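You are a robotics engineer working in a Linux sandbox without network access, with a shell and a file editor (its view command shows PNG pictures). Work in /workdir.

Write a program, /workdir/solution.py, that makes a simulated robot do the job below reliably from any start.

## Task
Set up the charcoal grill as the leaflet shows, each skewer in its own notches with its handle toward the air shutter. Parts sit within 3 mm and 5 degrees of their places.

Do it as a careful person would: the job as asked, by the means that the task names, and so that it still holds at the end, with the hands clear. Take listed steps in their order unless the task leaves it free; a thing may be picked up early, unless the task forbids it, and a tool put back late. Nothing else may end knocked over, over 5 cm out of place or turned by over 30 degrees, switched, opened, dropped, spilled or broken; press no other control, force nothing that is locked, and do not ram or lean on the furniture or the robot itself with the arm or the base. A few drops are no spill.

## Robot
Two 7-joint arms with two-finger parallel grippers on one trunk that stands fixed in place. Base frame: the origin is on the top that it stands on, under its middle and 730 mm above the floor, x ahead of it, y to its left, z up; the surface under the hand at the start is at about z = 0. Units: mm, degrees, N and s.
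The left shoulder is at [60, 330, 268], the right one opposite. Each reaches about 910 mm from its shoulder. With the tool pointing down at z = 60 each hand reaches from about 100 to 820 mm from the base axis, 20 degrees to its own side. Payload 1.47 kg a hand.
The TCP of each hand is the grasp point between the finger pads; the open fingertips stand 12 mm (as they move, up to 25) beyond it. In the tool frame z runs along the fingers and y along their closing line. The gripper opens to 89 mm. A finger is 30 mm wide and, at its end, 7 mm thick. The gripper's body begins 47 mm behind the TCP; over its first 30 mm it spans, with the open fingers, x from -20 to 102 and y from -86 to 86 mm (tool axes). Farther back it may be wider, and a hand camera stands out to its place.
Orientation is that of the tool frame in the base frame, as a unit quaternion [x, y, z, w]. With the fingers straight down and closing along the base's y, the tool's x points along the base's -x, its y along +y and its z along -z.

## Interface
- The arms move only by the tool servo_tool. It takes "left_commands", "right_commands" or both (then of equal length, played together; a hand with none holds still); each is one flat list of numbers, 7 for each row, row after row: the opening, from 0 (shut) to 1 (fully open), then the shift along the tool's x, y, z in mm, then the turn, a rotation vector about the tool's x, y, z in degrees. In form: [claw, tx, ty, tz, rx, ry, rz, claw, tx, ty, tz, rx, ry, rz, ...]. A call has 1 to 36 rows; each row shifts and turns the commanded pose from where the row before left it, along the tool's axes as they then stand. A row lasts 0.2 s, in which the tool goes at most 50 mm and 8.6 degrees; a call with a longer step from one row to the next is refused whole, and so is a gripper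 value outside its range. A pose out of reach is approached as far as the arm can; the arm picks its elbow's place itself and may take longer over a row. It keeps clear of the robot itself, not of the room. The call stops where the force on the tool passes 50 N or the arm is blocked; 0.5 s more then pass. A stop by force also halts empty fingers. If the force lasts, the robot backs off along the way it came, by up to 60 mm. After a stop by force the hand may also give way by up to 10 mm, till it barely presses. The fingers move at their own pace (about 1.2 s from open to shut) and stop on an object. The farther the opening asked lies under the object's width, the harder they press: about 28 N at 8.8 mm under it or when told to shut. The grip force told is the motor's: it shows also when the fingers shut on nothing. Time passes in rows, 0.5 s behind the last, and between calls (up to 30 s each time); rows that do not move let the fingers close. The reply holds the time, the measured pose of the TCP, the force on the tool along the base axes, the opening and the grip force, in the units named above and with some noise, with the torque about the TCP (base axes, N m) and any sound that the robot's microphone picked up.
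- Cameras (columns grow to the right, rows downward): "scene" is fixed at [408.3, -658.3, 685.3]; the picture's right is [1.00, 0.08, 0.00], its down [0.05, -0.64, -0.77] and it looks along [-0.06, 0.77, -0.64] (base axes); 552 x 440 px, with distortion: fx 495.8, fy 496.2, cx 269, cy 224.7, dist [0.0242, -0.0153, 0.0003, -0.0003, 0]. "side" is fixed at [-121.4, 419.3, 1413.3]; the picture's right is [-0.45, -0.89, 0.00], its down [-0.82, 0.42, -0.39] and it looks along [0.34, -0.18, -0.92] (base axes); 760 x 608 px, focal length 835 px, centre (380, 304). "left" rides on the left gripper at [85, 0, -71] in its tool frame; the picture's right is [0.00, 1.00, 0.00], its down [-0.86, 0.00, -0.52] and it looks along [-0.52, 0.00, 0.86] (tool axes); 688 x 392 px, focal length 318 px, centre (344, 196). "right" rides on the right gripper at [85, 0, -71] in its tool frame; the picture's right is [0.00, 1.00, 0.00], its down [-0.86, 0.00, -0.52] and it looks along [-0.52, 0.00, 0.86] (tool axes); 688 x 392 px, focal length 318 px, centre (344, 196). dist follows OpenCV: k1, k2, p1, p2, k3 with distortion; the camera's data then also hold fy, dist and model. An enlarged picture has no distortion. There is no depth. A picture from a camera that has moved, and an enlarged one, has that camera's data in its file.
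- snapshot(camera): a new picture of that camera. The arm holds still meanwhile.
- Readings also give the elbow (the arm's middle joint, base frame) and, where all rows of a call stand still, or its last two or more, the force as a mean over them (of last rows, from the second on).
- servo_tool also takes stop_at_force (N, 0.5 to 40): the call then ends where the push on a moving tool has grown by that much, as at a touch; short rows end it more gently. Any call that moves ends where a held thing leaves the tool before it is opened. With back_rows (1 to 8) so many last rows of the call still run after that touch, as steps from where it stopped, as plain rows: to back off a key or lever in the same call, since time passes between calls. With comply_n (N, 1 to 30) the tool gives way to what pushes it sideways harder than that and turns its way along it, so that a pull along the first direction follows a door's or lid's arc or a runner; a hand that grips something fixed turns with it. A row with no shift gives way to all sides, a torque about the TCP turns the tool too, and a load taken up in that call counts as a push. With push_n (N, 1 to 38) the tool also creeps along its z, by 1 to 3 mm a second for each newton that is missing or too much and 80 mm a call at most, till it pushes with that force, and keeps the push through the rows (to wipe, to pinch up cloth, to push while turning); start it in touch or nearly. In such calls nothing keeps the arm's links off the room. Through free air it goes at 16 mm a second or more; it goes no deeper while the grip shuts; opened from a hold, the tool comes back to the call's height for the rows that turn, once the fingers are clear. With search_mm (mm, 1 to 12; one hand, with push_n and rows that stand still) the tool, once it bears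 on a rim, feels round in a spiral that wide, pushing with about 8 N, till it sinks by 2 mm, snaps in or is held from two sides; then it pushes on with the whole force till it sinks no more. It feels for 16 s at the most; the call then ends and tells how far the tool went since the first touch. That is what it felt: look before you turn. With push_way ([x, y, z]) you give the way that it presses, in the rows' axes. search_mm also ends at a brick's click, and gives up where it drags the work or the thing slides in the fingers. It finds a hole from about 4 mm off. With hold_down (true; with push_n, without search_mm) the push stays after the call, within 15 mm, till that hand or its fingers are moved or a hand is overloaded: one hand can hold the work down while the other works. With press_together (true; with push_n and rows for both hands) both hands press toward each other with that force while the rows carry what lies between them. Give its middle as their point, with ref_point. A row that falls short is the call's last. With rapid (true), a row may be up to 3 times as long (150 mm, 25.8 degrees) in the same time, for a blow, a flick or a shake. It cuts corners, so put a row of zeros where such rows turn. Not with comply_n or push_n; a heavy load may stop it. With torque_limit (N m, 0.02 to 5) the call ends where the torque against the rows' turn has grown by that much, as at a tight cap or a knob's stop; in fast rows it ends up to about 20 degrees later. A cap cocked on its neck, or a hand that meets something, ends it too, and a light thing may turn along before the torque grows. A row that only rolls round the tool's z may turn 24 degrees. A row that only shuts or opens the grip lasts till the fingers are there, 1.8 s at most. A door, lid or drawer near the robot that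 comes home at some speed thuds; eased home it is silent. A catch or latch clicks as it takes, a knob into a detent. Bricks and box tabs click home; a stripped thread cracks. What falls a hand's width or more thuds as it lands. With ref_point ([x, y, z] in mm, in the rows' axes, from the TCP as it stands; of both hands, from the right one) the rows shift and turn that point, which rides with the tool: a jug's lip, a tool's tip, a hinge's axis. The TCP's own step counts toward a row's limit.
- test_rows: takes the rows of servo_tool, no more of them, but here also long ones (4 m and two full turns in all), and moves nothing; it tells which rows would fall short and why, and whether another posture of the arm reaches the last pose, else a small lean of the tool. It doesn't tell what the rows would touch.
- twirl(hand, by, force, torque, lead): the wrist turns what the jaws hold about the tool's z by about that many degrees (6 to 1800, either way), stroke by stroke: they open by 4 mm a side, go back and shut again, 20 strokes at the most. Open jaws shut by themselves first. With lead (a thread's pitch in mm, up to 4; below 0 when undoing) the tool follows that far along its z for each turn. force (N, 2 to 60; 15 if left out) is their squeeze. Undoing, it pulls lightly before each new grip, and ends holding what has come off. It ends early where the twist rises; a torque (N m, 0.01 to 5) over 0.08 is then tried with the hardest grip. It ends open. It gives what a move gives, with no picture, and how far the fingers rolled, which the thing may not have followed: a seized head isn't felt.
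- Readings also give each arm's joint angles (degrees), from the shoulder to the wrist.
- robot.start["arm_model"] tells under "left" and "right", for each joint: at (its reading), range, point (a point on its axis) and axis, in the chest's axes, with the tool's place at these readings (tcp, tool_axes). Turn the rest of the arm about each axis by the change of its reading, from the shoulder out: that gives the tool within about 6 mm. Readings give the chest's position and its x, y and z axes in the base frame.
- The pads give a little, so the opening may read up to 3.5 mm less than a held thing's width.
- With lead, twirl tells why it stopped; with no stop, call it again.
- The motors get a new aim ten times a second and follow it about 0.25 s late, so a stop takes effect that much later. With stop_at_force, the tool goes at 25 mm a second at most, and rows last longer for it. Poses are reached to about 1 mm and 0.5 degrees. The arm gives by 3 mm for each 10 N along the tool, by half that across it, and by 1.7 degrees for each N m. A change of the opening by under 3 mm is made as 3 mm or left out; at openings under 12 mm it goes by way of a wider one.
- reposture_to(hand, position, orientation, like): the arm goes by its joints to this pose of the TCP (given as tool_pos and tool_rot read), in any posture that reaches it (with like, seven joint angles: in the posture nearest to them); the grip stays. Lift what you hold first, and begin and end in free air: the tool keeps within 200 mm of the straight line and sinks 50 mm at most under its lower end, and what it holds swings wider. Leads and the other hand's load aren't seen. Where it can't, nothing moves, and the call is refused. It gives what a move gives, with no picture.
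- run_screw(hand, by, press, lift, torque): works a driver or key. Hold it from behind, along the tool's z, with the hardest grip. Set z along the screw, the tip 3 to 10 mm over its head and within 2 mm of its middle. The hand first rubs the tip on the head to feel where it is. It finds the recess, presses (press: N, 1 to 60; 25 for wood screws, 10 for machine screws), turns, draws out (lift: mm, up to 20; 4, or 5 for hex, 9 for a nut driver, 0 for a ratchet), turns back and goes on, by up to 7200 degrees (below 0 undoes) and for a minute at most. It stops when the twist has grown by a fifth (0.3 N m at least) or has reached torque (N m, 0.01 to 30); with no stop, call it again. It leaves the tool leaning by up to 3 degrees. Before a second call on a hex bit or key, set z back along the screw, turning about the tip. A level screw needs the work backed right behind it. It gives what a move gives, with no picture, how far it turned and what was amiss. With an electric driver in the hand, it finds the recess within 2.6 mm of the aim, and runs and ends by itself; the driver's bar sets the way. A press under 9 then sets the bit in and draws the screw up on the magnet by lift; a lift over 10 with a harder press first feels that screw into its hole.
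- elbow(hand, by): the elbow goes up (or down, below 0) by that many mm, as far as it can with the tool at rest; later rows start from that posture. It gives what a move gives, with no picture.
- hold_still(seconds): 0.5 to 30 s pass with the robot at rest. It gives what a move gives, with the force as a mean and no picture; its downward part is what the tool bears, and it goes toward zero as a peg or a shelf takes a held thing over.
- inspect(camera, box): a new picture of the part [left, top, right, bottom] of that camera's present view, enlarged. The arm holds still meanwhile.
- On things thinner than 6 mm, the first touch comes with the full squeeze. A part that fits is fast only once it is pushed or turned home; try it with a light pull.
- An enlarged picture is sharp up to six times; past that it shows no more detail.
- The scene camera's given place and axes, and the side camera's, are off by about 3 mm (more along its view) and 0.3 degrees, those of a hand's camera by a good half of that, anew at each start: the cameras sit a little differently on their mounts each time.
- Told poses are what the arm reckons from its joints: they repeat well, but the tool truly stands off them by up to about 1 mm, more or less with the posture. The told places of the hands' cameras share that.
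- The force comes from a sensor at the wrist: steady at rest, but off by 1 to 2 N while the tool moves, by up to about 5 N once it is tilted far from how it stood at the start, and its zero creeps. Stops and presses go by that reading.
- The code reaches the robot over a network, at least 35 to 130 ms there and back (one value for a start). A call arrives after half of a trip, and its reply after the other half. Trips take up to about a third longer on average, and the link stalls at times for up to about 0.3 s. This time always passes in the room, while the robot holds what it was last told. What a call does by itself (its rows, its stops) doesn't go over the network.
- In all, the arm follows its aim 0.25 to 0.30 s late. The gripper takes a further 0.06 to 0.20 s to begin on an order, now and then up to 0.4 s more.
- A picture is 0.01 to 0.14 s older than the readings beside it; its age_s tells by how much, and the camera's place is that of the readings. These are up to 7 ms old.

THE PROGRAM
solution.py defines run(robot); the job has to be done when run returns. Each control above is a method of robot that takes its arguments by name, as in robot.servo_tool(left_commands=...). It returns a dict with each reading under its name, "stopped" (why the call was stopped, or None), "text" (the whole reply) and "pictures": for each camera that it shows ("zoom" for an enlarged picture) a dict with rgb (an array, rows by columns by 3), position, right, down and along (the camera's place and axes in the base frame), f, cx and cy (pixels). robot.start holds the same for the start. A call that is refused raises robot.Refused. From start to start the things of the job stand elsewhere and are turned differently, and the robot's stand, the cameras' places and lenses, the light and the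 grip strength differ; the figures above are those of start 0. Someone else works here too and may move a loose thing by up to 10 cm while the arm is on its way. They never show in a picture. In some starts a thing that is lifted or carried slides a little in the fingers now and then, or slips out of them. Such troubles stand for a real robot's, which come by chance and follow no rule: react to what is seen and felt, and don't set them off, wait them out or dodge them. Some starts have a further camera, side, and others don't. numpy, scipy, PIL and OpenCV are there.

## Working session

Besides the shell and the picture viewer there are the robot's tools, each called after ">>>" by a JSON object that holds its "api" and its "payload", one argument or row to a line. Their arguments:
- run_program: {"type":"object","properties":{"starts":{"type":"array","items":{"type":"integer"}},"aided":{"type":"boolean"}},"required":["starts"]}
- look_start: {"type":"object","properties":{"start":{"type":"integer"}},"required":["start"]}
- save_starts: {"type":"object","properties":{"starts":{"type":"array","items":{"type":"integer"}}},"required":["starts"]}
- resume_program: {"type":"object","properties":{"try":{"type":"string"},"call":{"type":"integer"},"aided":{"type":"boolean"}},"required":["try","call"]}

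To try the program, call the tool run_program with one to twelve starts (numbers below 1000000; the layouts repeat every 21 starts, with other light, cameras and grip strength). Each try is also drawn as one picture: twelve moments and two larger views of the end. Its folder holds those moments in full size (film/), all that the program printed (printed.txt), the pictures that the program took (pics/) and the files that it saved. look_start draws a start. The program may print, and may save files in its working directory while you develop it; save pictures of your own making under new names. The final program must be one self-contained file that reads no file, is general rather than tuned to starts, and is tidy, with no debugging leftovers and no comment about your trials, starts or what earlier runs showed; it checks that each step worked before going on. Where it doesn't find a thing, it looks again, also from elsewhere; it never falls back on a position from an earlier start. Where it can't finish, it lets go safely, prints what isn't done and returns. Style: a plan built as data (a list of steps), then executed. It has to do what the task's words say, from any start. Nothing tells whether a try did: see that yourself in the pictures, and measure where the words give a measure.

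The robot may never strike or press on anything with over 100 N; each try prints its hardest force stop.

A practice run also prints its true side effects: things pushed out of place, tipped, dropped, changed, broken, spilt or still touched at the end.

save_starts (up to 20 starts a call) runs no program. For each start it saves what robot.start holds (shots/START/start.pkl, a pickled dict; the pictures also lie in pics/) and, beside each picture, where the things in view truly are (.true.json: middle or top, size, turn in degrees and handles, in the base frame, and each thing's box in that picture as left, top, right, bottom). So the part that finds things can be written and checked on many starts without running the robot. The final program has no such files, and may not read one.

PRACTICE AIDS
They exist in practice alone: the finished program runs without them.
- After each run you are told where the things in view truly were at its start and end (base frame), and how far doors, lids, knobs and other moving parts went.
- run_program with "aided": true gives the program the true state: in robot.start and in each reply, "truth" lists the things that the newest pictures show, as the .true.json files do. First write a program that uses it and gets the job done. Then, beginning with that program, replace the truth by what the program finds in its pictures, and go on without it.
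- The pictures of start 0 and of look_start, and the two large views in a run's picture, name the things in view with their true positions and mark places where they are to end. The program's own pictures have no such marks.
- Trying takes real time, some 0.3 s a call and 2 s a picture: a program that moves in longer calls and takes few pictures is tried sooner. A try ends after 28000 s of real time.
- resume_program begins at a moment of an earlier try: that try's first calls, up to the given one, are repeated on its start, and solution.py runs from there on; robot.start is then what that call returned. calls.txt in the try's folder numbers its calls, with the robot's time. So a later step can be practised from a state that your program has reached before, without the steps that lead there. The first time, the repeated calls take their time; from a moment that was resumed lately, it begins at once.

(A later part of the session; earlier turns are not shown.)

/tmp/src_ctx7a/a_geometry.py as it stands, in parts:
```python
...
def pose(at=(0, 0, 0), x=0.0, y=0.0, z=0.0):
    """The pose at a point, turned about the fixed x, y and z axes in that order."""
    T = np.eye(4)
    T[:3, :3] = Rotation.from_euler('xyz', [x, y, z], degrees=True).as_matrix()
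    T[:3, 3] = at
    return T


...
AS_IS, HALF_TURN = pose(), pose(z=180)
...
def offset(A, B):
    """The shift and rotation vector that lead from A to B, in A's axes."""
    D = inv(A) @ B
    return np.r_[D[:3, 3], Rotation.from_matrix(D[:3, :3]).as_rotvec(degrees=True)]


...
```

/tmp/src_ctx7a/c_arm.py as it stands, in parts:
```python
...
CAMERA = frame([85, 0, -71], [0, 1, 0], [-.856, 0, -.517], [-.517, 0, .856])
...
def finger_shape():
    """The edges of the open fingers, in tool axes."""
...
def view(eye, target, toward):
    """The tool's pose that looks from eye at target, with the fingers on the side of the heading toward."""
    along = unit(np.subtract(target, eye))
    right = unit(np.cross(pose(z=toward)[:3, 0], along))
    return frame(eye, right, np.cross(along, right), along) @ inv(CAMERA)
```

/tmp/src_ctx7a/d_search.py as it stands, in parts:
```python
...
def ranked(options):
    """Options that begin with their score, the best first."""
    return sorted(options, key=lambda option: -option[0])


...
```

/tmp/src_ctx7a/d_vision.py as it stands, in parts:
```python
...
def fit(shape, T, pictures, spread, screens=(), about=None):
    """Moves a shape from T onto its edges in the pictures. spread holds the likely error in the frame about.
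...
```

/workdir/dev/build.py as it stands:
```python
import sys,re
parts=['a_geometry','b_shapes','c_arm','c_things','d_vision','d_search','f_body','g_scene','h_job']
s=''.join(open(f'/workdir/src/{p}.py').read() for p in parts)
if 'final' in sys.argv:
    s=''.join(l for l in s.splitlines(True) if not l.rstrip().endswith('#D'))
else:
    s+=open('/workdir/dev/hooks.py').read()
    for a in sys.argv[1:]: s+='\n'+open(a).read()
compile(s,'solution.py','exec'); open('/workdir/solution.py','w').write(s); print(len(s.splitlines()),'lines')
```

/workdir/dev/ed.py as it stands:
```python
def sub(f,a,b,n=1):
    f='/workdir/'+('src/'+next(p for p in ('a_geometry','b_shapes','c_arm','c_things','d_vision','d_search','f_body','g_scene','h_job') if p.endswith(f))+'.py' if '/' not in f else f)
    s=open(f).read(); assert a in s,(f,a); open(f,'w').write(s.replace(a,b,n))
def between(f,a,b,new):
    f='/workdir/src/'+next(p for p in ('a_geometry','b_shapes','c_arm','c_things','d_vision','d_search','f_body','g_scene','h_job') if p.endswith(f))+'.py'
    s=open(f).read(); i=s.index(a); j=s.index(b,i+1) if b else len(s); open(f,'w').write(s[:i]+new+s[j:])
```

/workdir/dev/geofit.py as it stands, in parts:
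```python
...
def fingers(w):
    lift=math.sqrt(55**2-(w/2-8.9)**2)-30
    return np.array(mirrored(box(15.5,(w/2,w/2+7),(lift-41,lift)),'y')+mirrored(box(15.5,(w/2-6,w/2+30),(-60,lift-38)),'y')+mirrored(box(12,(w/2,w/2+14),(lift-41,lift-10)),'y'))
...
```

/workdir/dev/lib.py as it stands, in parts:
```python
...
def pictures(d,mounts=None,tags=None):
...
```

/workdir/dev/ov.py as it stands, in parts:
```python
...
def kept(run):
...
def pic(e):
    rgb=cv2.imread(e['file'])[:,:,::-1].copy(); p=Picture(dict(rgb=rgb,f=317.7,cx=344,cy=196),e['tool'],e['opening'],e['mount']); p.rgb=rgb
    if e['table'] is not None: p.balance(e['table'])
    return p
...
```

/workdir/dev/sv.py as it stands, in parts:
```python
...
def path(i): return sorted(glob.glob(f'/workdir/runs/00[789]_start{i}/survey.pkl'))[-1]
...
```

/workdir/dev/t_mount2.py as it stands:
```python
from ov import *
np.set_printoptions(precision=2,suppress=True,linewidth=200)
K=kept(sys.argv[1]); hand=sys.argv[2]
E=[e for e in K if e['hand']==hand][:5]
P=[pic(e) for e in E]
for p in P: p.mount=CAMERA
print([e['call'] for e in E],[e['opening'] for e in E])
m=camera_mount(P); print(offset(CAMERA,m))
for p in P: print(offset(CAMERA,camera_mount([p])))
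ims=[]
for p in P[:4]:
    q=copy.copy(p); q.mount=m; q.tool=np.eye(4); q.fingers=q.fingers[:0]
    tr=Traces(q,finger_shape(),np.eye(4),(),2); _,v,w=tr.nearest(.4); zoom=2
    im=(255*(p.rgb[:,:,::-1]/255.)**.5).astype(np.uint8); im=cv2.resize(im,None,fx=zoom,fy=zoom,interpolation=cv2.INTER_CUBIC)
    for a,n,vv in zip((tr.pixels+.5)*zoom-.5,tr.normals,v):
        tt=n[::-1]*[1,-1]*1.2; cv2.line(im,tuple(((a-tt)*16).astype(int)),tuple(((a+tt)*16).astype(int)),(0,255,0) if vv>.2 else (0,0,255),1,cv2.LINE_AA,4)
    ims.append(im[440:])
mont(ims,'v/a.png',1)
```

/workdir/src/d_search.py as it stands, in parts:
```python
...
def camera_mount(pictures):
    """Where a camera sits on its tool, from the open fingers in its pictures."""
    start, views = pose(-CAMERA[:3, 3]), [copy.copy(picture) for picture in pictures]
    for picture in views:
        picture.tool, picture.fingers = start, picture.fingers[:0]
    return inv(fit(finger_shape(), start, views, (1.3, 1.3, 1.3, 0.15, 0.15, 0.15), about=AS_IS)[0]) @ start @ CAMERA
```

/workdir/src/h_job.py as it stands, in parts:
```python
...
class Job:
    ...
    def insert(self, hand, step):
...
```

View /workdir/v/a.png

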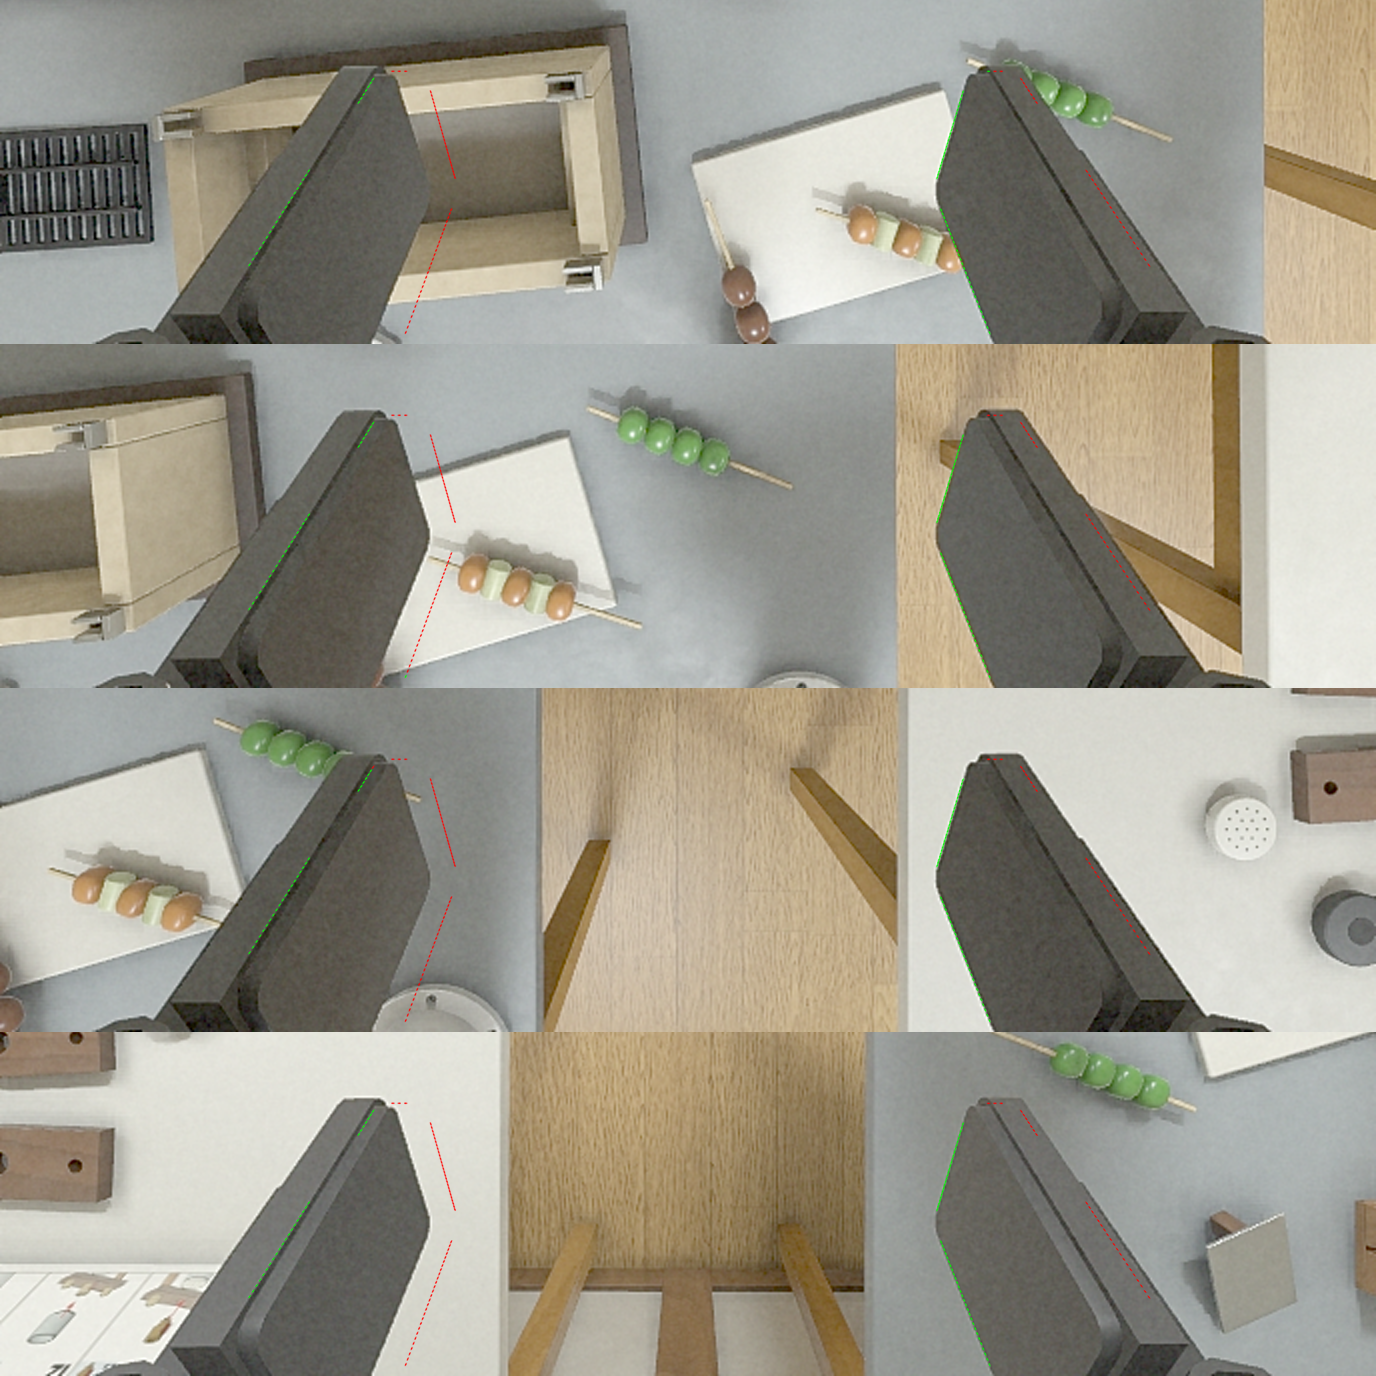

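```bash
cd /workdir; cat > dev/t_mount3.py <<'E'
from ov import *
import glob,time
from multiprocessing import Pool
np.set_printoptions(precision=2,suppress=True,linewidth=200)
def one(a):
    run,hand=a
    try: K=kept(run)
    except Exception as e: return None
    E=[e for e in K if e['hand']==hand][:5]
    if len(E)<3 or E[0]['call']>60: return None
    P=[pic(e) for e in E]
    start=pose(-CAMERA[:3,3])
    for p in P: p.mount=CAMERA; p.tool=start; p.fingers=p.fingers[:0]
    sh=finger_shape(); res=[]
    old=fit(sh,start,P,(1.3,1.3,1.3,.15,.15,.15),about=AS_IS)
    t=time.process_time()
    for sp in ((1.3,1.3,1.3),(2,2,3)):
      for d in (0,-4,4,-8,8):
        s=pose(d*CAMERA[:3,2])@start
        res.append((*fit(sh,s,P,(*sp,.15,.15,.15),about=AS_IS)[:2],))
    m=lambda T: offset(CAMERA,inv(T)@start@CAMERA)
    best=max(res,key=lambda r:r[1])
    return f"{run} {hand:5} old {m(old[0])[:3]} {old[1]:.2f} best {m(best[0])[:3]} {best[1]:.2f} d {norm((m(old[0])-m(best[0]))[:3]):.1f} all {np.array([r[1] for r in res])} {time.process_time()-t:.1f}s"
runs=sorted(r.split('/')[-1] for r in glob.glob('/workdir/runs/0[45]*_start1??'))
seen={}
for r in runs: seen.setdefault(r.split('_')[1],r)
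with Pool(4) as pool:
    for o in pool.imap(one,[(r,h) for r in seen.values() for h in ('left','right')]):
        if o: print(o)
E
nproc; time dev/py dev/t_mount3.py
```

```text
2
048_start104 left  old [-0.88 -0.18  0.17] 0.23 best [-0.91 -0.2   0.23] 0.23 d 0.1 all [0.23 0.23 0.23 0.07 0.11 0.23 0.23 0.23 0.23 0.11] 0.6s
048_start104 right old [ 0.06 -0.73 -2.46] 0.26 best [ 0.06 -0.63 -2.67] 0.26 d 0.2 all [0.26 0.09 0.26 0.06 0.13 0.26 0.14 0.26 0.11 0.26] 0.6s
048_start105 left  old [ 0.65  1.35 -1.04] 0.24 best [ 0.67  1.45 -1.12] 0.24 d 0.1 all [0.24 0.12 0.23 0.11 0.11 0.24 0.24 0.24 0.11 0.11] 0.6s
048_start105 right old [ 1.21  0.67 -2.23] 0.26 best [ 1.25  0.76 -2.38] 0.26 d 0.2 all [0.26 0.13 0.26 0.11 0.25 0.26 0.26 0.26 0.11 0.26] 0.6s
048_start112 left  old [ 1.21  0.07 -0.72] 0.24 best [ 1.26  0.1  -0.76] 0.24 d 0.1 all [0.24 0.23 0.24 0.07 0.1  0.24 0.24 0.24 0.12 0.14] 0.6s
048_start112 right old [-0.54  0.09  1.14] 0.26 best [-0.54  0.09  1.14] 0.26 d 0.0 all [0.26 0.26 0.15 0.13 0.09 0.26 0.26 0.26 0.26 0.09] 0.6s
048_start114 left  old [0.08 0.99 2.75] 0.25 best [0.08 0.9  2.94] 0.25 d 0.2 all [0.25 0.25 0.13 0.13 0.12 0.25 0.25 0.13 0.25 0.11] 0.6s
048_start114 right old [-0.47 -0.95 -0.14] 0.24 best [-0.49 -0.98 -0.08] 0.24 d 0.1 all [0.24 0.24 0.24 0.07 0.1  0.24 0.24 0.24 0.13 0.11] 0.6s
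050_start106 left  old [-0.56  0.2   1.44] 0.64 best [-0.56  0.13  1.53] 0.64 d 0.1 all [0.64 0.64 0.63 0.62 0.18 0.64 0.64 0.64 0.64 0.23] 0.6s
050_start106 right old [-0.05 -1.44  0.52] 0.71 best [-0.05 -1.58  0.69] 0.71 d 0.2 all [0.71 0.71 0.68 0.71 0.19 0.71 0.71 0.71 0.71 0.71] 0.6s
050_start107 left  old [-0.05  0.2   0.3 ] 0.71 best [-0.05  0.13  0.39] 0.71 d 0.1 all [0.71 0.71 0.7  0.28 0.23 0.71 0.71 0.71 0.71 0.7 ] 0.6s
050_start107 right old [0.59 1.5  1.43] 0.68 best [0.59 1.43 1.51] 0.68 d 0.1 all [0.68 0.68 0.27 0.32 0.2  0.68 0.68 0.68 0.68 0.25] 0.6s
050_start133 left  old [-1.25 -0.41  1.02] 0.62 best [-1.25 -0.48  1.11] 0.62 d 0.1 all [0.62 0.62 0.62 0.57 0.24 0.62 0.62 0.62 0.62 0.62] 0.6s
050_start133 right old [-0.82 -1.37 -0.52] 0.70 best [-0.83 -1.44 -0.44] 0.70 d 0.1 all [0.7  0.7  0.7  0.7  0.25 0.7  0.7  0.7  0.7  0.7 ] 0.6s
050_start135 left  old [-0.91 -1.63 -0.76] 0.59 best [-0.95 -1.67 -0.76] 0.59 d 0.1 all [0.59 0.59 0.59 0.1  0.2  0.59 0.59 0.59 0.59 0.59] 0.6s
050_start135 right old [ 1.29 -0.37 -2.55] 0.63 best [ 1.33 -0.34 -2.61] 0.63 d 0.1 all [0.63 0.62 0.63 0.1  0.63 0.63 0.63 0.63 0.63 0.63] 0.6s
051_start108 left  old [0.25 0.79 0.24] 0.65 best [0.26 0.81 0.25] 0.65 d 0.0 all [0.65 0.64 0.65 0.3  0.22 0.65 0.65 0.65 0.65 0.27] 0.6s
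051_start108 right old [0.65 1.63 2.51] 0.71 best [0.68 1.63 2.53] 0.71 d 0.0 all [0.71 0.71 0.27 0.53 0.18 0.71 0.71 0.71 0.71 0.23] 0.6s
051_start109 left  old [-0.54 -0.49 -2.12] 0.72 best [-0.56 -0.46 -2.14] 0.72 d 0.0 all [0.72 0.3  0.72 0.13 0.29 0.72 0.72 0.72 0.72 0.72] 0.6s
051_start109 right old [ 0.68 -0.01 -2.76] 0.68 best [ 0.68  0.07 -2.85] 0.68 d 0.1 all [0.68 0.66 0.68 0.11 0.68 0.68 0.68 0.68 0.68 0.68] 0.6s
051_start110 left  old [0.51 0.5  1.24] 0.70 best [0.51 0.43 1.33] 0.70 d 0.1 all [0.7  0.7  0.69 0.44 0.27 0.7  0.7  0.7  0.7  0.24] 0.6s
051_start110 right old [-1.18 -0.04 -2.47] 0.69 best [-1.18 -0.11 -2.38] 0.69 d 0.1 all [0.69 0.69 0.69 0.12 0.31 0.69 0.69 0.69 0.69 0.69] 0.6s
051_start111 left  old [ 0.83 -0.47  1.35] 0.67 best [ 0.86 -0.51  1.37] 0.67 d 0.1 all [0.67 0.67 0.37 0.49 0.27 0.67 0.67 0.67 0.67 0.67] 0.6s
051_start111 right old [-2.32 -0.53 -0.41] 0.71 best [-2.42 -0.54 -0.38] 0.71 d 0.1 all [0.71 0.71 0.71 0.17 0.26 0.71 0.71 0.71 0.71 0.71] 0.6s
051_start113 left  old [ 0.43 -0.32 -0.57] 0.67 best [ 0.43 -0.39 -0.48] 0.67 d 0.1 all [0.67 0.67 0.67 0.25 0.25 0.67 0.67 0.67 0.67 0.67] 0.6s
051_start113 right old [-2.34 -0.42 -0.62] 0.74 best [-2.35 -0.49 -0.54] 0.74 d 0.1 all [0.74 0.74 0.74 0.31 0.28 0.74 0.74 0.74 0.74 0.74] 0.6s
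051_start115 left  old [ 0.32  0.   -1.08] 0.65 best [ 0.33  0.03 -1.12] 0.65 d 0.0 all [0.65 0.64 0.65 0.23 0.26 0.65 0.65 0.65 0.65 0.65] 0.6s
051_start115 right old [-1.35 -1.35 -0.19] 0.63 best [-1.41 -1.39 -0.19] 0.63 d 0.1 all [0.63 0.63 0.63 0.14 0.28 0.63 0.63 0.63 0.63 0.63] 0.6s
051_start116 left  old [-1.59 -1.08  1.83] 0.67 best [-1.66 -1.15  1.91] 0.67 d 0.1 all [0.67 0.67 0.3  0.67 0.22 0.67 0.67 0.67 0.67 0.18] 0.6s
051_start116 right old [-0.43  0.6  -0.38] 0.70 best [-0.43  0.53 -0.29] 0.70 d 0.1 all [0.7  0.7  0.7  0.26 0.24 0.7  0.7  0.7  0.7  0.7 ] 0.6s
051_start117 left  old [-0.76 -0.59 -4.3 ] 0.67 best [-0.79 -0.53 -4.41] 0.67 d 0.1 all [0.67 0.53 0.67 0.18 0.67 0.67 0.67 0.67 0.13 0.67] 0.6s
051_start117 right old [ 0.77  0.04 -0.34] 0.66 best [ 0.81  0.05 -0.31] 0.66 d 0.0 all [0.66 0.66 0.66 0.31 0.22 0.66 0.66 0.66 0.66 0.66] 0.6s
055_start118 left  old [-0.77 -2.53 -2.29] 0.63 best [-0.81 -2.57 -2.26] 0.63 d 0.1 all [0.63 0.2  0.63 0.12 0.29 0.63 0.63 0.63 0.63 0.63] 0.6s
055_start118 right old [ 1.32 -0.77  2.64] 0.62 best [ 1.37 -0.84  2.68] 0.62 d 0.1 all [0.62 0.62 0.23 0.62 0.16 0.62 0.62 0.62 0.62 0.16] 0.6s
055_start119 left  old [2.32 0.86 2.54] 0.72 best [2.42 0.84 2.6 ] 0.72 d 0.1 all [0.72 0.72 0.27 0.56 0.27 0.72 0.72 0.72 0.72 0.27] 0.6s
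055_start119 right old [0.52 0.   0.44] 0.73 best [ 0.52 -0.07  0.52] 0.73 d 0.1 all [0.73 0.73 0.73 0.34 0.26 0.73 0.73 0.73 0.73 0.73] 0.6s
055_start120 left  old [-1.19 -0.03  0.04] 0.62 best [-1.19 -0.1   0.13] 0.62 d 0.1 all [0.62 0.62 0.62 0.15 0.26 0.62 0.62 0.62 0.62 0.62] 0.6s
055_start120 right old [ 0.77  0.03 -0.3 ] 0.68 best [ 0.79  0.03 -0.32] 0.68 d 0.0 all [0.68 0.68 0.68 0.26 0.24 0.68 0.68 0.68 0.68 0.68] 0.6s
055_start121 left  old [ 1.3  -0.81  1.2 ] 0.69 best [ 1.31 -0.88  1.29] 0.69 d 0.1 all [0.69 0.69 0.69 0.69 0.23 0.69 0.69 0.69 0.69 0.69] 0.6s
055_start121 right old [-0.26  1.19 -1.97] 0.62 best [-0.28  1.27 -1.99] 0.62 d 0.1 all [0.62 0.25 0.62 0.21 0.41 0.62 0.62 0.62 0.62 0.62] 0.6s
055_start122 left  old [ 0.68 -0.8  -0.78] 0.64 best [ 0.68 -0.88 -0.69] 0.65 d 0.1 all [0.64 0.65 0.64 0.16 0.24 0.64 0.64 0.64 0.64 0.64] 0.6s
055_start122 right old [ 0.25 -0.69 -2.04] 0.68 best [ 0.26 -0.68 -2.05] 0.69 d 0.0 all [0.68 0.32 0.68 0.15 0.68 0.68 0.69 0.68 0.68 0.68] 0.6s
055_start123 left  old [0.28 0.85 0.3 ] 0.64 best [0.3  0.88 0.32] 0.65 d 0.0 all [0.64 0.64 0.64 0.26 0.22 0.64 0.65 0.64 0.65 0.3 ] 0.6s
055_start123 right old [ 0.48  1.3  -2.25] 0.71 best [ 0.5   1.38 -2.31] 0.71 d 0.1 all [0.71 0.37 0.71 0.26 0.71 0.71 0.71 0.71 0.21 0.71] 0.6s
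055_start124 left  old [-1.4   0.62 -1.66] 0.67 best [-1.4   0.54 -1.57] 0.67 d 0.1 all [0.67 0.67 0.67 0.12 0.66 0.67 0.67 0.67 0.67 0.67] 0.6s
055_start124 right old [-0.09 -0.03  2.54] 0.71 best [-0.09 -0.08  2.6 ] 0.71 d 0.1 all [0.71 0.71 0.25 0.71 0.23 0.71 0.71 0.71 0.71 0.19] 0.6s
055_start125 left  old [ 1.04 -0.59  1.54] 0.65 best [ 1.04 -0.66  1.63] 0.66 d 0.1 all [0.65 0.66 0.3  0.3  0.24 0.66 0.66 0.66 0.66 0.65] 0.6s
055_start125 right old [-0.64 -0.2  -0.19] 0.68 best [-0.67 -0.2  -0.16] 0.68 d 0.0 all [0.68 0.68 0.67 0.66 0.22 0.68 0.68 0.68 0.68 0.68] 0.6s
056_start126 left  old [ 1.17 -0.33  3.79] 0.66 best [ 1.22 -0.41  3.87] 0.66 d 0.1 all [0.66 0.66 0.25 0.66 0.21 0.66 0.66 0.66 0.66 0.25] 0.6s
056_start126 right old [-0.4   0.49 -0.74] 0.70 best [-0.4   0.42 -0.66] 0.70 d 0.1 all [0.7  0.7  0.7  0.25 0.28 0.7  0.7  0.7  0.7  0.7 ] 0.6s
056_start127 left  old [-0.31 -0.16  0.57] 0.70 best [-0.31 -0.23  0.65] 0.71 d 0.1 all [0.7  0.71 0.7  0.28 0.23 0.7  0.7  0.7  0.7  0.7 ] 0.6s
056_start127 right old [ 1.1   0.01 -1.61] 0.72 best [ 1.1   0.01 -1.61] 0.72 d 0.0 all [0.72 0.72 0.72 0.25 0.24 0.72 0.72 0.72 0.72 0.72] 0.6s
056_start128 left  old [-0.68  0.1  -1.76] 0.67 best [-0.68  0.1  -1.76] 0.67 d 0.0 all [0.67 0.65 0.67 0.13 0.22 0.67 0.66 0.66 0.66 0.66] 0.6s
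056_start128 right old [ 0.58 -0.15 -1.51] 0.70 best [ 0.58 -0.08 -1.59] 0.70 d 0.1 all [0.7  0.69 0.7  0.25 0.3  0.7  0.7  0.7  0.26 0.7 ] 0.6s
056_start129 left  old [-0.43 -0.69  0.02] 0.65 best [-0.43 -0.76  0.11] 0.65 d 0.1 all [0.65 0.65 0.64 0.14 0.22 0.65 0.65 0.65 0.65 0.65] 0.6s
056_start129 right old [-0.19  1.2  -0.38] 0.74 best [-0.19  1.13 -0.3 ] 0.74 d 0.1 all [0.74 0.74 0.74 0.27 0.23 0.74 0.74 0.74 0.74 0.74] 0.6s
056_start130 left  old [ 0.35  0.27 -0.81] 0.68 best [ 0.36  0.29 -0.83] 0.68 d 0.0 all [0.68 0.68 0.68 0.3  0.26 0.68 0.68 0.68 0.68 0.68] 0.6s
056_start130 right old [3.15 1.21 0.33] 0.71 best [3.28 1.25 0.34] 0.71 d 0.1 all [0.71 0.71 0.29 0.17 0.27 0.71 0.71 0.71 0.71 0.71] 0.6s
056_start131 left  old [-0.5   0.18  0.01] 0.68 best [-0.52  0.19  0.04] 0.68 d 0.0 all [0.68 0.68 0.68 0.28 0.27 0.68 0.68 0.68 0.68 0.68] 0.6s
056_start131 right old [1.15 1.4  2.04] 0.71 best [1.19 1.4  2.04] 0.71 d 0.0 all [0.71 0.71 0.25 0.68 0.24 0.71 0.71 0.71 0.71 0.25] 0.6s
056_start132 left  old [0.32 1.18 0.1 ] 0.72 best [0.32 1.11 0.18] 0.72 d 0.1 all [0.72 0.72 0.71 0.26 0.25 0.72 0.72 0.72 0.72 0.25] 0.6s
056_start132 right old [-0.22  0.73 -0.68] 0.69 best [-0.23  0.77 -0.73] 0.69 d 0.1 all [0.69 0.69 0.69 0.25 0.24 0.69 0.69 0.69 0.69 0.69] 0.6s
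056_start134 left  old [-0.06  0.31  1.72] 0.68 best [-0.06  0.29  1.73] 0.68 d 0.0 all [0.68 0.68 0.42 0.3  0.24 0.68 0.68 0.68 0.68 0.26] 0.6s
056_start134 right old [ 0.23 -1.35 -0.45] 0.70 best [ 0.23 -1.38 -0.45] 0.70 d 0.0 all [0.7  0.7  0.7  0.16 0.23 0.7  0.7  0.7  0.7  0.7 ] 0.6s
056_start136 left  old [-0.57 -0.15 -3.32] 0.69 best [-0.6  -0.09 -3.39] 0.70 d 0.1 all [0.69 0.28 0.7  0.21 0.69 0.7  0.69 0.7  0.69 0.69] 0.6s
056_start136 right old [0.36 1.59 1.7 ] 0.66 best [0.36 1.52 1.79] 0.67 d 0.1 all [0.66 0.67 0.25 0.28 0.2  0.66 0.66 0.66 0.66 0.21] 0.6s
056_start137 left  old [-0.73  0.26 -2.01] 0.63 best [-0.73  0.26 -2.01] 0.63 d 0.0 all [0.63 0.27 0.63 0.12 0.23 0.63 0.63 0.63 0.63 0.63] 0.6s
056_start137 right old [1.32 0.28 0.45] 0.69 best [1.38 0.29 0.48] 0.69 d 0.1 all [0.69 0.69 0.69 0.27 0.27 0.69 0.69 0.69 0.69 0.69] 0.6s
056_start138 left  old [0.06 1.39 4.04] 0.67 best [0.06 1.26 4.21] 0.67 d 0.2 all [0.67 0.67 0.24 0.67 0.17 0.67 0.67 0.34 0.67 0.26] 0.6s
056_start138 right old [-1.23  0.92  1.75] 0.70 best [-1.24  0.85  1.83] 0.70 d 0.1 all [0.7  0.7  0.69 0.3  0.22 0.7  0.7  0.7  0.7  0.26] 0.6s
056_start139 left  old [ 0.18  0.94 -1.75] 0.67 best [ 0.18  0.94 -1.75] 0.67 d 0.0 all [0.67 0.29 0.66 0.24 0.29 0.66 0.66 0.66 0.67 0.66] 0.6s
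056_start139 right old [-1.38 -1.39  1.63] 0.23 best [0.87 0.56 7.85] 0.65 d 6.9 all [0.23 0.65 0.15 0.65 0.12 0.65 0.65 0.2  0.65 0.18] 0.6s
real	0m29.573s
user	0m57.329s
sys	0m0.536s
```

```bash
cd /workdir; python3 - <<'E'
import sys; sys.path.insert(0,'/workdir/dev')
from ed import *
sub('search','''    """Where a camera sits on its tool, from the open fingers in its pictures."""''','''    """Where a camera sits on its tool, from the open fingers in its pictures. It may be well off along its view."""''')
sub('search','''    return inv(fit(finger_shape(), start, views, (1.3, 1.3, 1.3, 0.15, 0.15, 0.15), about=AS_IS)[0]) @ start @ CAMERA''',
'''    fits = [fit(finger_shape(), pose(by * CAMERA[:3, 2]) @ start, views, (2, 2, 2, 0.15, 0.15, 0.15), about=AS_IS) for by in range(-12, 13, 3)]
    return inv(ranked((strength, T) for T, strength, _ in fits)[0][1]) @ start @ CAMERA''')
E
python3 dev/build.py; dev/py dev/t_mount2.py 056_start139 right; cat dev/chk.py; head -3 dev/ends.txt; python3 dev/chk.py < dev/ends.txt | cut -c1-260; cat dev/t_skew.py; cat dev/hooks.py
```

```text
2132 lines
[34, 38, 42, 46, 50] [88.8, 88.8, 88.8, 88.8, 88.8]
[0.87 0.59 7.81 0.03 0.03 0.05]
[0.85 0.55 7.77 0.01 0.02 0.01]
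[ 0.88  0.45  8.04 -0.02  0.01  0.01]
[0.84 0.53 7.81 0.01 0.01 0.01]
[ 0.89  0.52  7.91 -0.    0.02  0.03]
[0.86 0.55 7.76 0.01 0.02 0.01]
"""stdin lines: start gx gy gyaw  then x y yaw of grate shutter rail coal rail coal chicken pepper meatball"""
import sys,numpy as np
P=[[(0,4)],[(0,-77.25)],[(0,62.5),(0,-54.5)],[(61.2,4),(-61.2,4)],[(0,62.5),(0,-54.5)],[(61.2,4),(-61.2,4)],[(-65,-10)],[(0,-10)],[(65,-10)]]
for l in sys.stdin:
    v=np.array(l.split(),float); g=v[1:3]; a=np.radians(v[3]); R=np.array([[np.cos(a),np.sin(a)],[-np.sin(a),np.cos(a)]]); out=[]
    for p,(x,y,yaw) in zip(P,v[4:].reshape(-1,3)):
        q=R@((x,y)-g); e=min(q-np.array(p),key=np.linalg.norm); out.append((np.linalg.norm(e).round(1),int((yaw-v[3]+45)%90-45),e))
    print(int(v[0]),'worst',max(o[0] for o in out),max(abs(o[1]) for o in out),*[f"({o[2][0]:.1f},{o[2][1]:.1f})" for o in out])
118 264 246 -84 269 247 -84 186 238 -84 326 252 -84 261 308 -85 209 241 96 273 185 -84 247 310 -85 255 245 -85 260 181 -84
119 274 257 -90 279 257 -90 197 256 -90 337 257 -90 278 318 90 220 256 -90 279 196 90 265 321 -90 265 256 -90 265 192 -90
120 325 191 173 324 186 -7 333 268 174 330 245 -6 384 180 -7 318 129 173 262 194 -7 390 192 174 325 200 174 261 209 174
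118 worst 1.5 1 (-0.5,1.1) (-0.2,-1.2) (0.5,-0.2) (-0.8,-0.5) (-0.8,-0.7) (0.4,-1.4) (-0.4,-0.2) (0.1,0.9) (-0.8,-0.8)
119 worst 1.4 0 (0.0,1.0) (1.0,0.2) (0.0,0.5) (0.2,0.0) (1.0,0.5) (-0.2,1.0) (1.0,1.0) (1.0,1.0) (0.0,1.0)
120 worst 1.8 1 (0.4,1.1) (1.4,-0.2) (1.6,0.3) (1.3,-0.3) (-0.6,-0.1) (1.7,0.7) (0.6,1.1) (1.1,1.1) (0.7,-0.1)
121 worst 2.1 1 (0.6,1.1) (0.7,0.0) (0.7,0.4) (-0.3,0.3) (0.5,0.8) (0.6,0.7) (0.5,1.3) (1.8,1.1) (1.0,1.7)
122 worst 1.4 1 (1.1,0.9) (-0.5,-0.6) (-1.2,0.4) (0.7,0.7) (0.1,0.1) (0.3,0.3) (0.4,1.3) (-0.1,0.8) (-0.5,0.3)
123 worst 1.3 1 (0.8,1.0) (0.7,-0.8) (0.9,-0.5) (-0.3,0.1) (-0.2,-0.5) (-1.0,-0.2) (0.3,0.7) (0.3,1.0) (0.4,0.3)
124 worst 2.7 0 (-1.3,-0.1) (0.8,-1.0) (-0.2,-0.7) (-0.3,-1.3) (-0.4,-0.3) (0.7,-0.6) (-1.6,2.2) (-0.1,-0.0) (0.1,0.6)
125 worst 1.3 1 (-0.1,-1.0) (0.3,0.2) (-1.1,-0.5) (0.7,1.1) (0.9,0.5) (-0.9,-0.1) (0.1,0.9) (0.2,-1.0) (0.2,0.1)
126 worst 2.1 1 (0.4,1.1) (0.5,-0.3) (-0.6,-0.1) (0.2,0.6) (-0.5,1.0) (-0.3,0.5) (0.5,2.1) (0.1,0.9) (0.5,1.9)
127 worst 1.5 1 (1.5,0.2) (0.6,-1.3) (0.5,-1.0) (-0.2,-0.5) (-0.2,-0.9) (1.3,-0.3) (0.7,0.1) (0.2,-0.0) (-0.3,-0.2)
128 worst 1.7 0 (1.1,0.9) (0.4,-0.9) (-0.2,0.2) (0.5,-0.2) (0.1,0.1) (1.3,0.0) (1.4,1.1) (-0.1,0.8) (0.4,0.0)
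129 worst 2.1 1 (-0.3,1.0) (0.4,0.1) (-0.4,0.6) (0.8,-0.2) (-0.2,-0.6) (-1.4,1.2) (-0.4,-1.6) (0.6,2.0) (-0.1,-0.5)
130 worst 1.8 1 (-0.6,0.4) (-0.5,-0.9) (0.3,-0.2) (0.5,1.0) (0.1,-0.5) (1.5,-0.2) (-0.2,1.8) (0.2,1.5) (0.4,0.2)
131 worst 1.5 0 (-1.1,1.0) (-0.6,-0.8) (-0.0,-0.5) (-0.9,-0.1) (-0.1,0.5) (-1.3,0.0) (0.1,0.9) (0.2,1.0) (-0.8,0.1)
132 worst 1.9 0 (-1.1,-0.0) (-0.3,-0.8) (-0.2,-0.5) (0.0,-0.1) (-0.1,-0.5) (-0.3,-0.9) (-0.8,1.7) (0.3,1.0) (-0.6,-0.8)
134 worst 1.5 0 (-0.9,1.0) (-0.4,-0.8) (-0.9,-0.5) (-0.1,-1.1) (0.0,-0.5) (-0.7,0.1) (-0.2,0.1) (-1.2,1.0) (-1.2,-0.1)
136 worst 2.7 0 (-0.2,0.1) (-0.4,-0.2) (-0.3,0.1) (0.3,0.4) (-1.1,-0.2) (0.3,0.2) (-0.4,1.5) (0.1,2.7) (-1.3,0.2)
137 worst 2.2 0 (-0.9,-2.0) (1.3,-0.8) (0.2,-0.5) (1.0,-0.2) (0.1,-0.5) (0.3,-0.9) (0.6,-1.8) (0.7,-0.0) (-0.3,-0.3)
138 worst 2.0 0 (-0.1,-0.0) (-0.3,-0.8) (-0.2,-0.5) (-2.0,-0.2) (-0.1,-0.5) (-0.3,0.1) (0.3,0.7) (-0.7,1.0) (-0.6,0.2)
139 worst 5.9 1 (-0.4,2.1) (-0.1,-0.2) (-0.4,0.9) (0.4,1.4) (-0.7,0.3) (0.6,0.6) (-0.3,0.8) (-0.9,1.0) (-0.3,-5.8)
import glob,re,numpy as np,collections
np.set_printoptions(precision=2,suppress=True,linewidth=200)
vec=lambda l,k=0:np.array(re.findall(r'\[([^\]]*)\]',l)[1+k].split(),float)
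D=collections.defaultdict(list)
for f in sorted(glob.glob('runs/0[45]*/log.txt')):
    L=open(f).read().splitlines()
    for i,l in enumerate(L):
        if 'PLACED' in l and ('skewer' in l or 'charcoal' in l):
            prev=L[max(i-14,0):i]; low=[p for p in prev if ' lowered ' in p]; g=[p for p in prev if '] grill [' in p]; ih=[p for p in prev if 'in hand' in p]
            ch=[p for p in L[:i] if ' choose ' in p]
            if not low or len(g)<2 or not ch or any('PLACED' in p for p in prev[-3:]) or 'still' in prev[-1]: continue
            k=l.split('PLACED ')[1].split()[0]; c=ch[-1].split(' cost')[0].split()
            e=vec(l)
            if np.abs(e[:3]).max()>6: continue
            D[k].append((f[5:17],c[-3],int(c[-2]),e[0],e[1],e[2],vec(low[-1])[1],vec(g[-1])[1],vec(g[-2])[1],vec(ih[-1])[0],vec(ih[-1])[1],vec(ih[-1])[2]))
for k,r in D.items():
    A=np.array([x[3:] for x in r]); print(k,len(r),'mean',A.mean(0),'\n   sd',A.std(0),'\n   corr with y',np.corrcoef(A.T)[1])
    print('   grasps',collections.Counter(x[2] for x in r)); print('   big',[(x[0],x[1],x[2],x[4]) for x in r if abs(x[4])>1.7])


import pickle, time, traceback, sys
np.set_printoptions(precision=2, suppress=True, linewidth=220)
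DEBUG = None
LOG = open('log.txt', 'w'); KEPT = []; STATE = dict(clock=0, truth={}, calls=0, cpu=time.process_time())
def note(*a):
    print(f"[{STATE['calls']} {STATE['clock']:.0f}s]", *[round(float(x), 2) if isinstance(x, (float, np.floating)) else x for x in a], file=LOG, flush=True)
def trace(body, control, arguments, reply):
    STATE['clock'] = reply['clock']; STATE['calls'] += 1
    if reply['stopped'] and 'stop_at_force' not in arguments: note('STOPPED', control, reply['stopped'])
    with open('replies.txt', 'a') as f: print(STATE['calls'], control, {k: (len(v) // 7, np.round(v[:7], 2).tolist()) if 'commands' in k else v for k, v in arguments.items() if k not in ('like', 'position', 'orientation')}, reply['text'].replace('\n', ' | '), file=f)
def keep(eyes, hand, picture):
    STATE['calls'] += 1
    with open('kept.pkl', 'ab') as f:
        pickle.dump(dict(call=STATE['calls'], hand=hand.name, tool=picture.tool, opening=hand.opening, mount=hand.mount, table=hand.table_colour, joints=[h.joints for h in eyes.body.hands],
                         load=hand.load and eyes.things.index(hand.load), bounds=(eyes.low,eyes.high), walls=eyes.body.walls, things=[(t.name, t.pose, t.seated) for t in eyes.things]), f)
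def landed(hand, before, goal, stopped, options):
    with open('landed.pkl', 'ab') as f: pickle.dump((STATE['calls'], hand.name, before, goal, hand.tool, stopped, options), f)
def report(thing, sureness):
    note('seen', thing.name, thing.pose[:3, 3].round(1), round(heading(thing.pose[:, 0]), 1), 'up', thing.pose[2, :3], sureness)
_run = run
def run(robot):
    try: _run(robot)
    except Exception:
        print(traceback.format_exc()[-700:]); note(traceback.format_exc())
    note('cpu', time.process_time() - STATE['cpu'])
```

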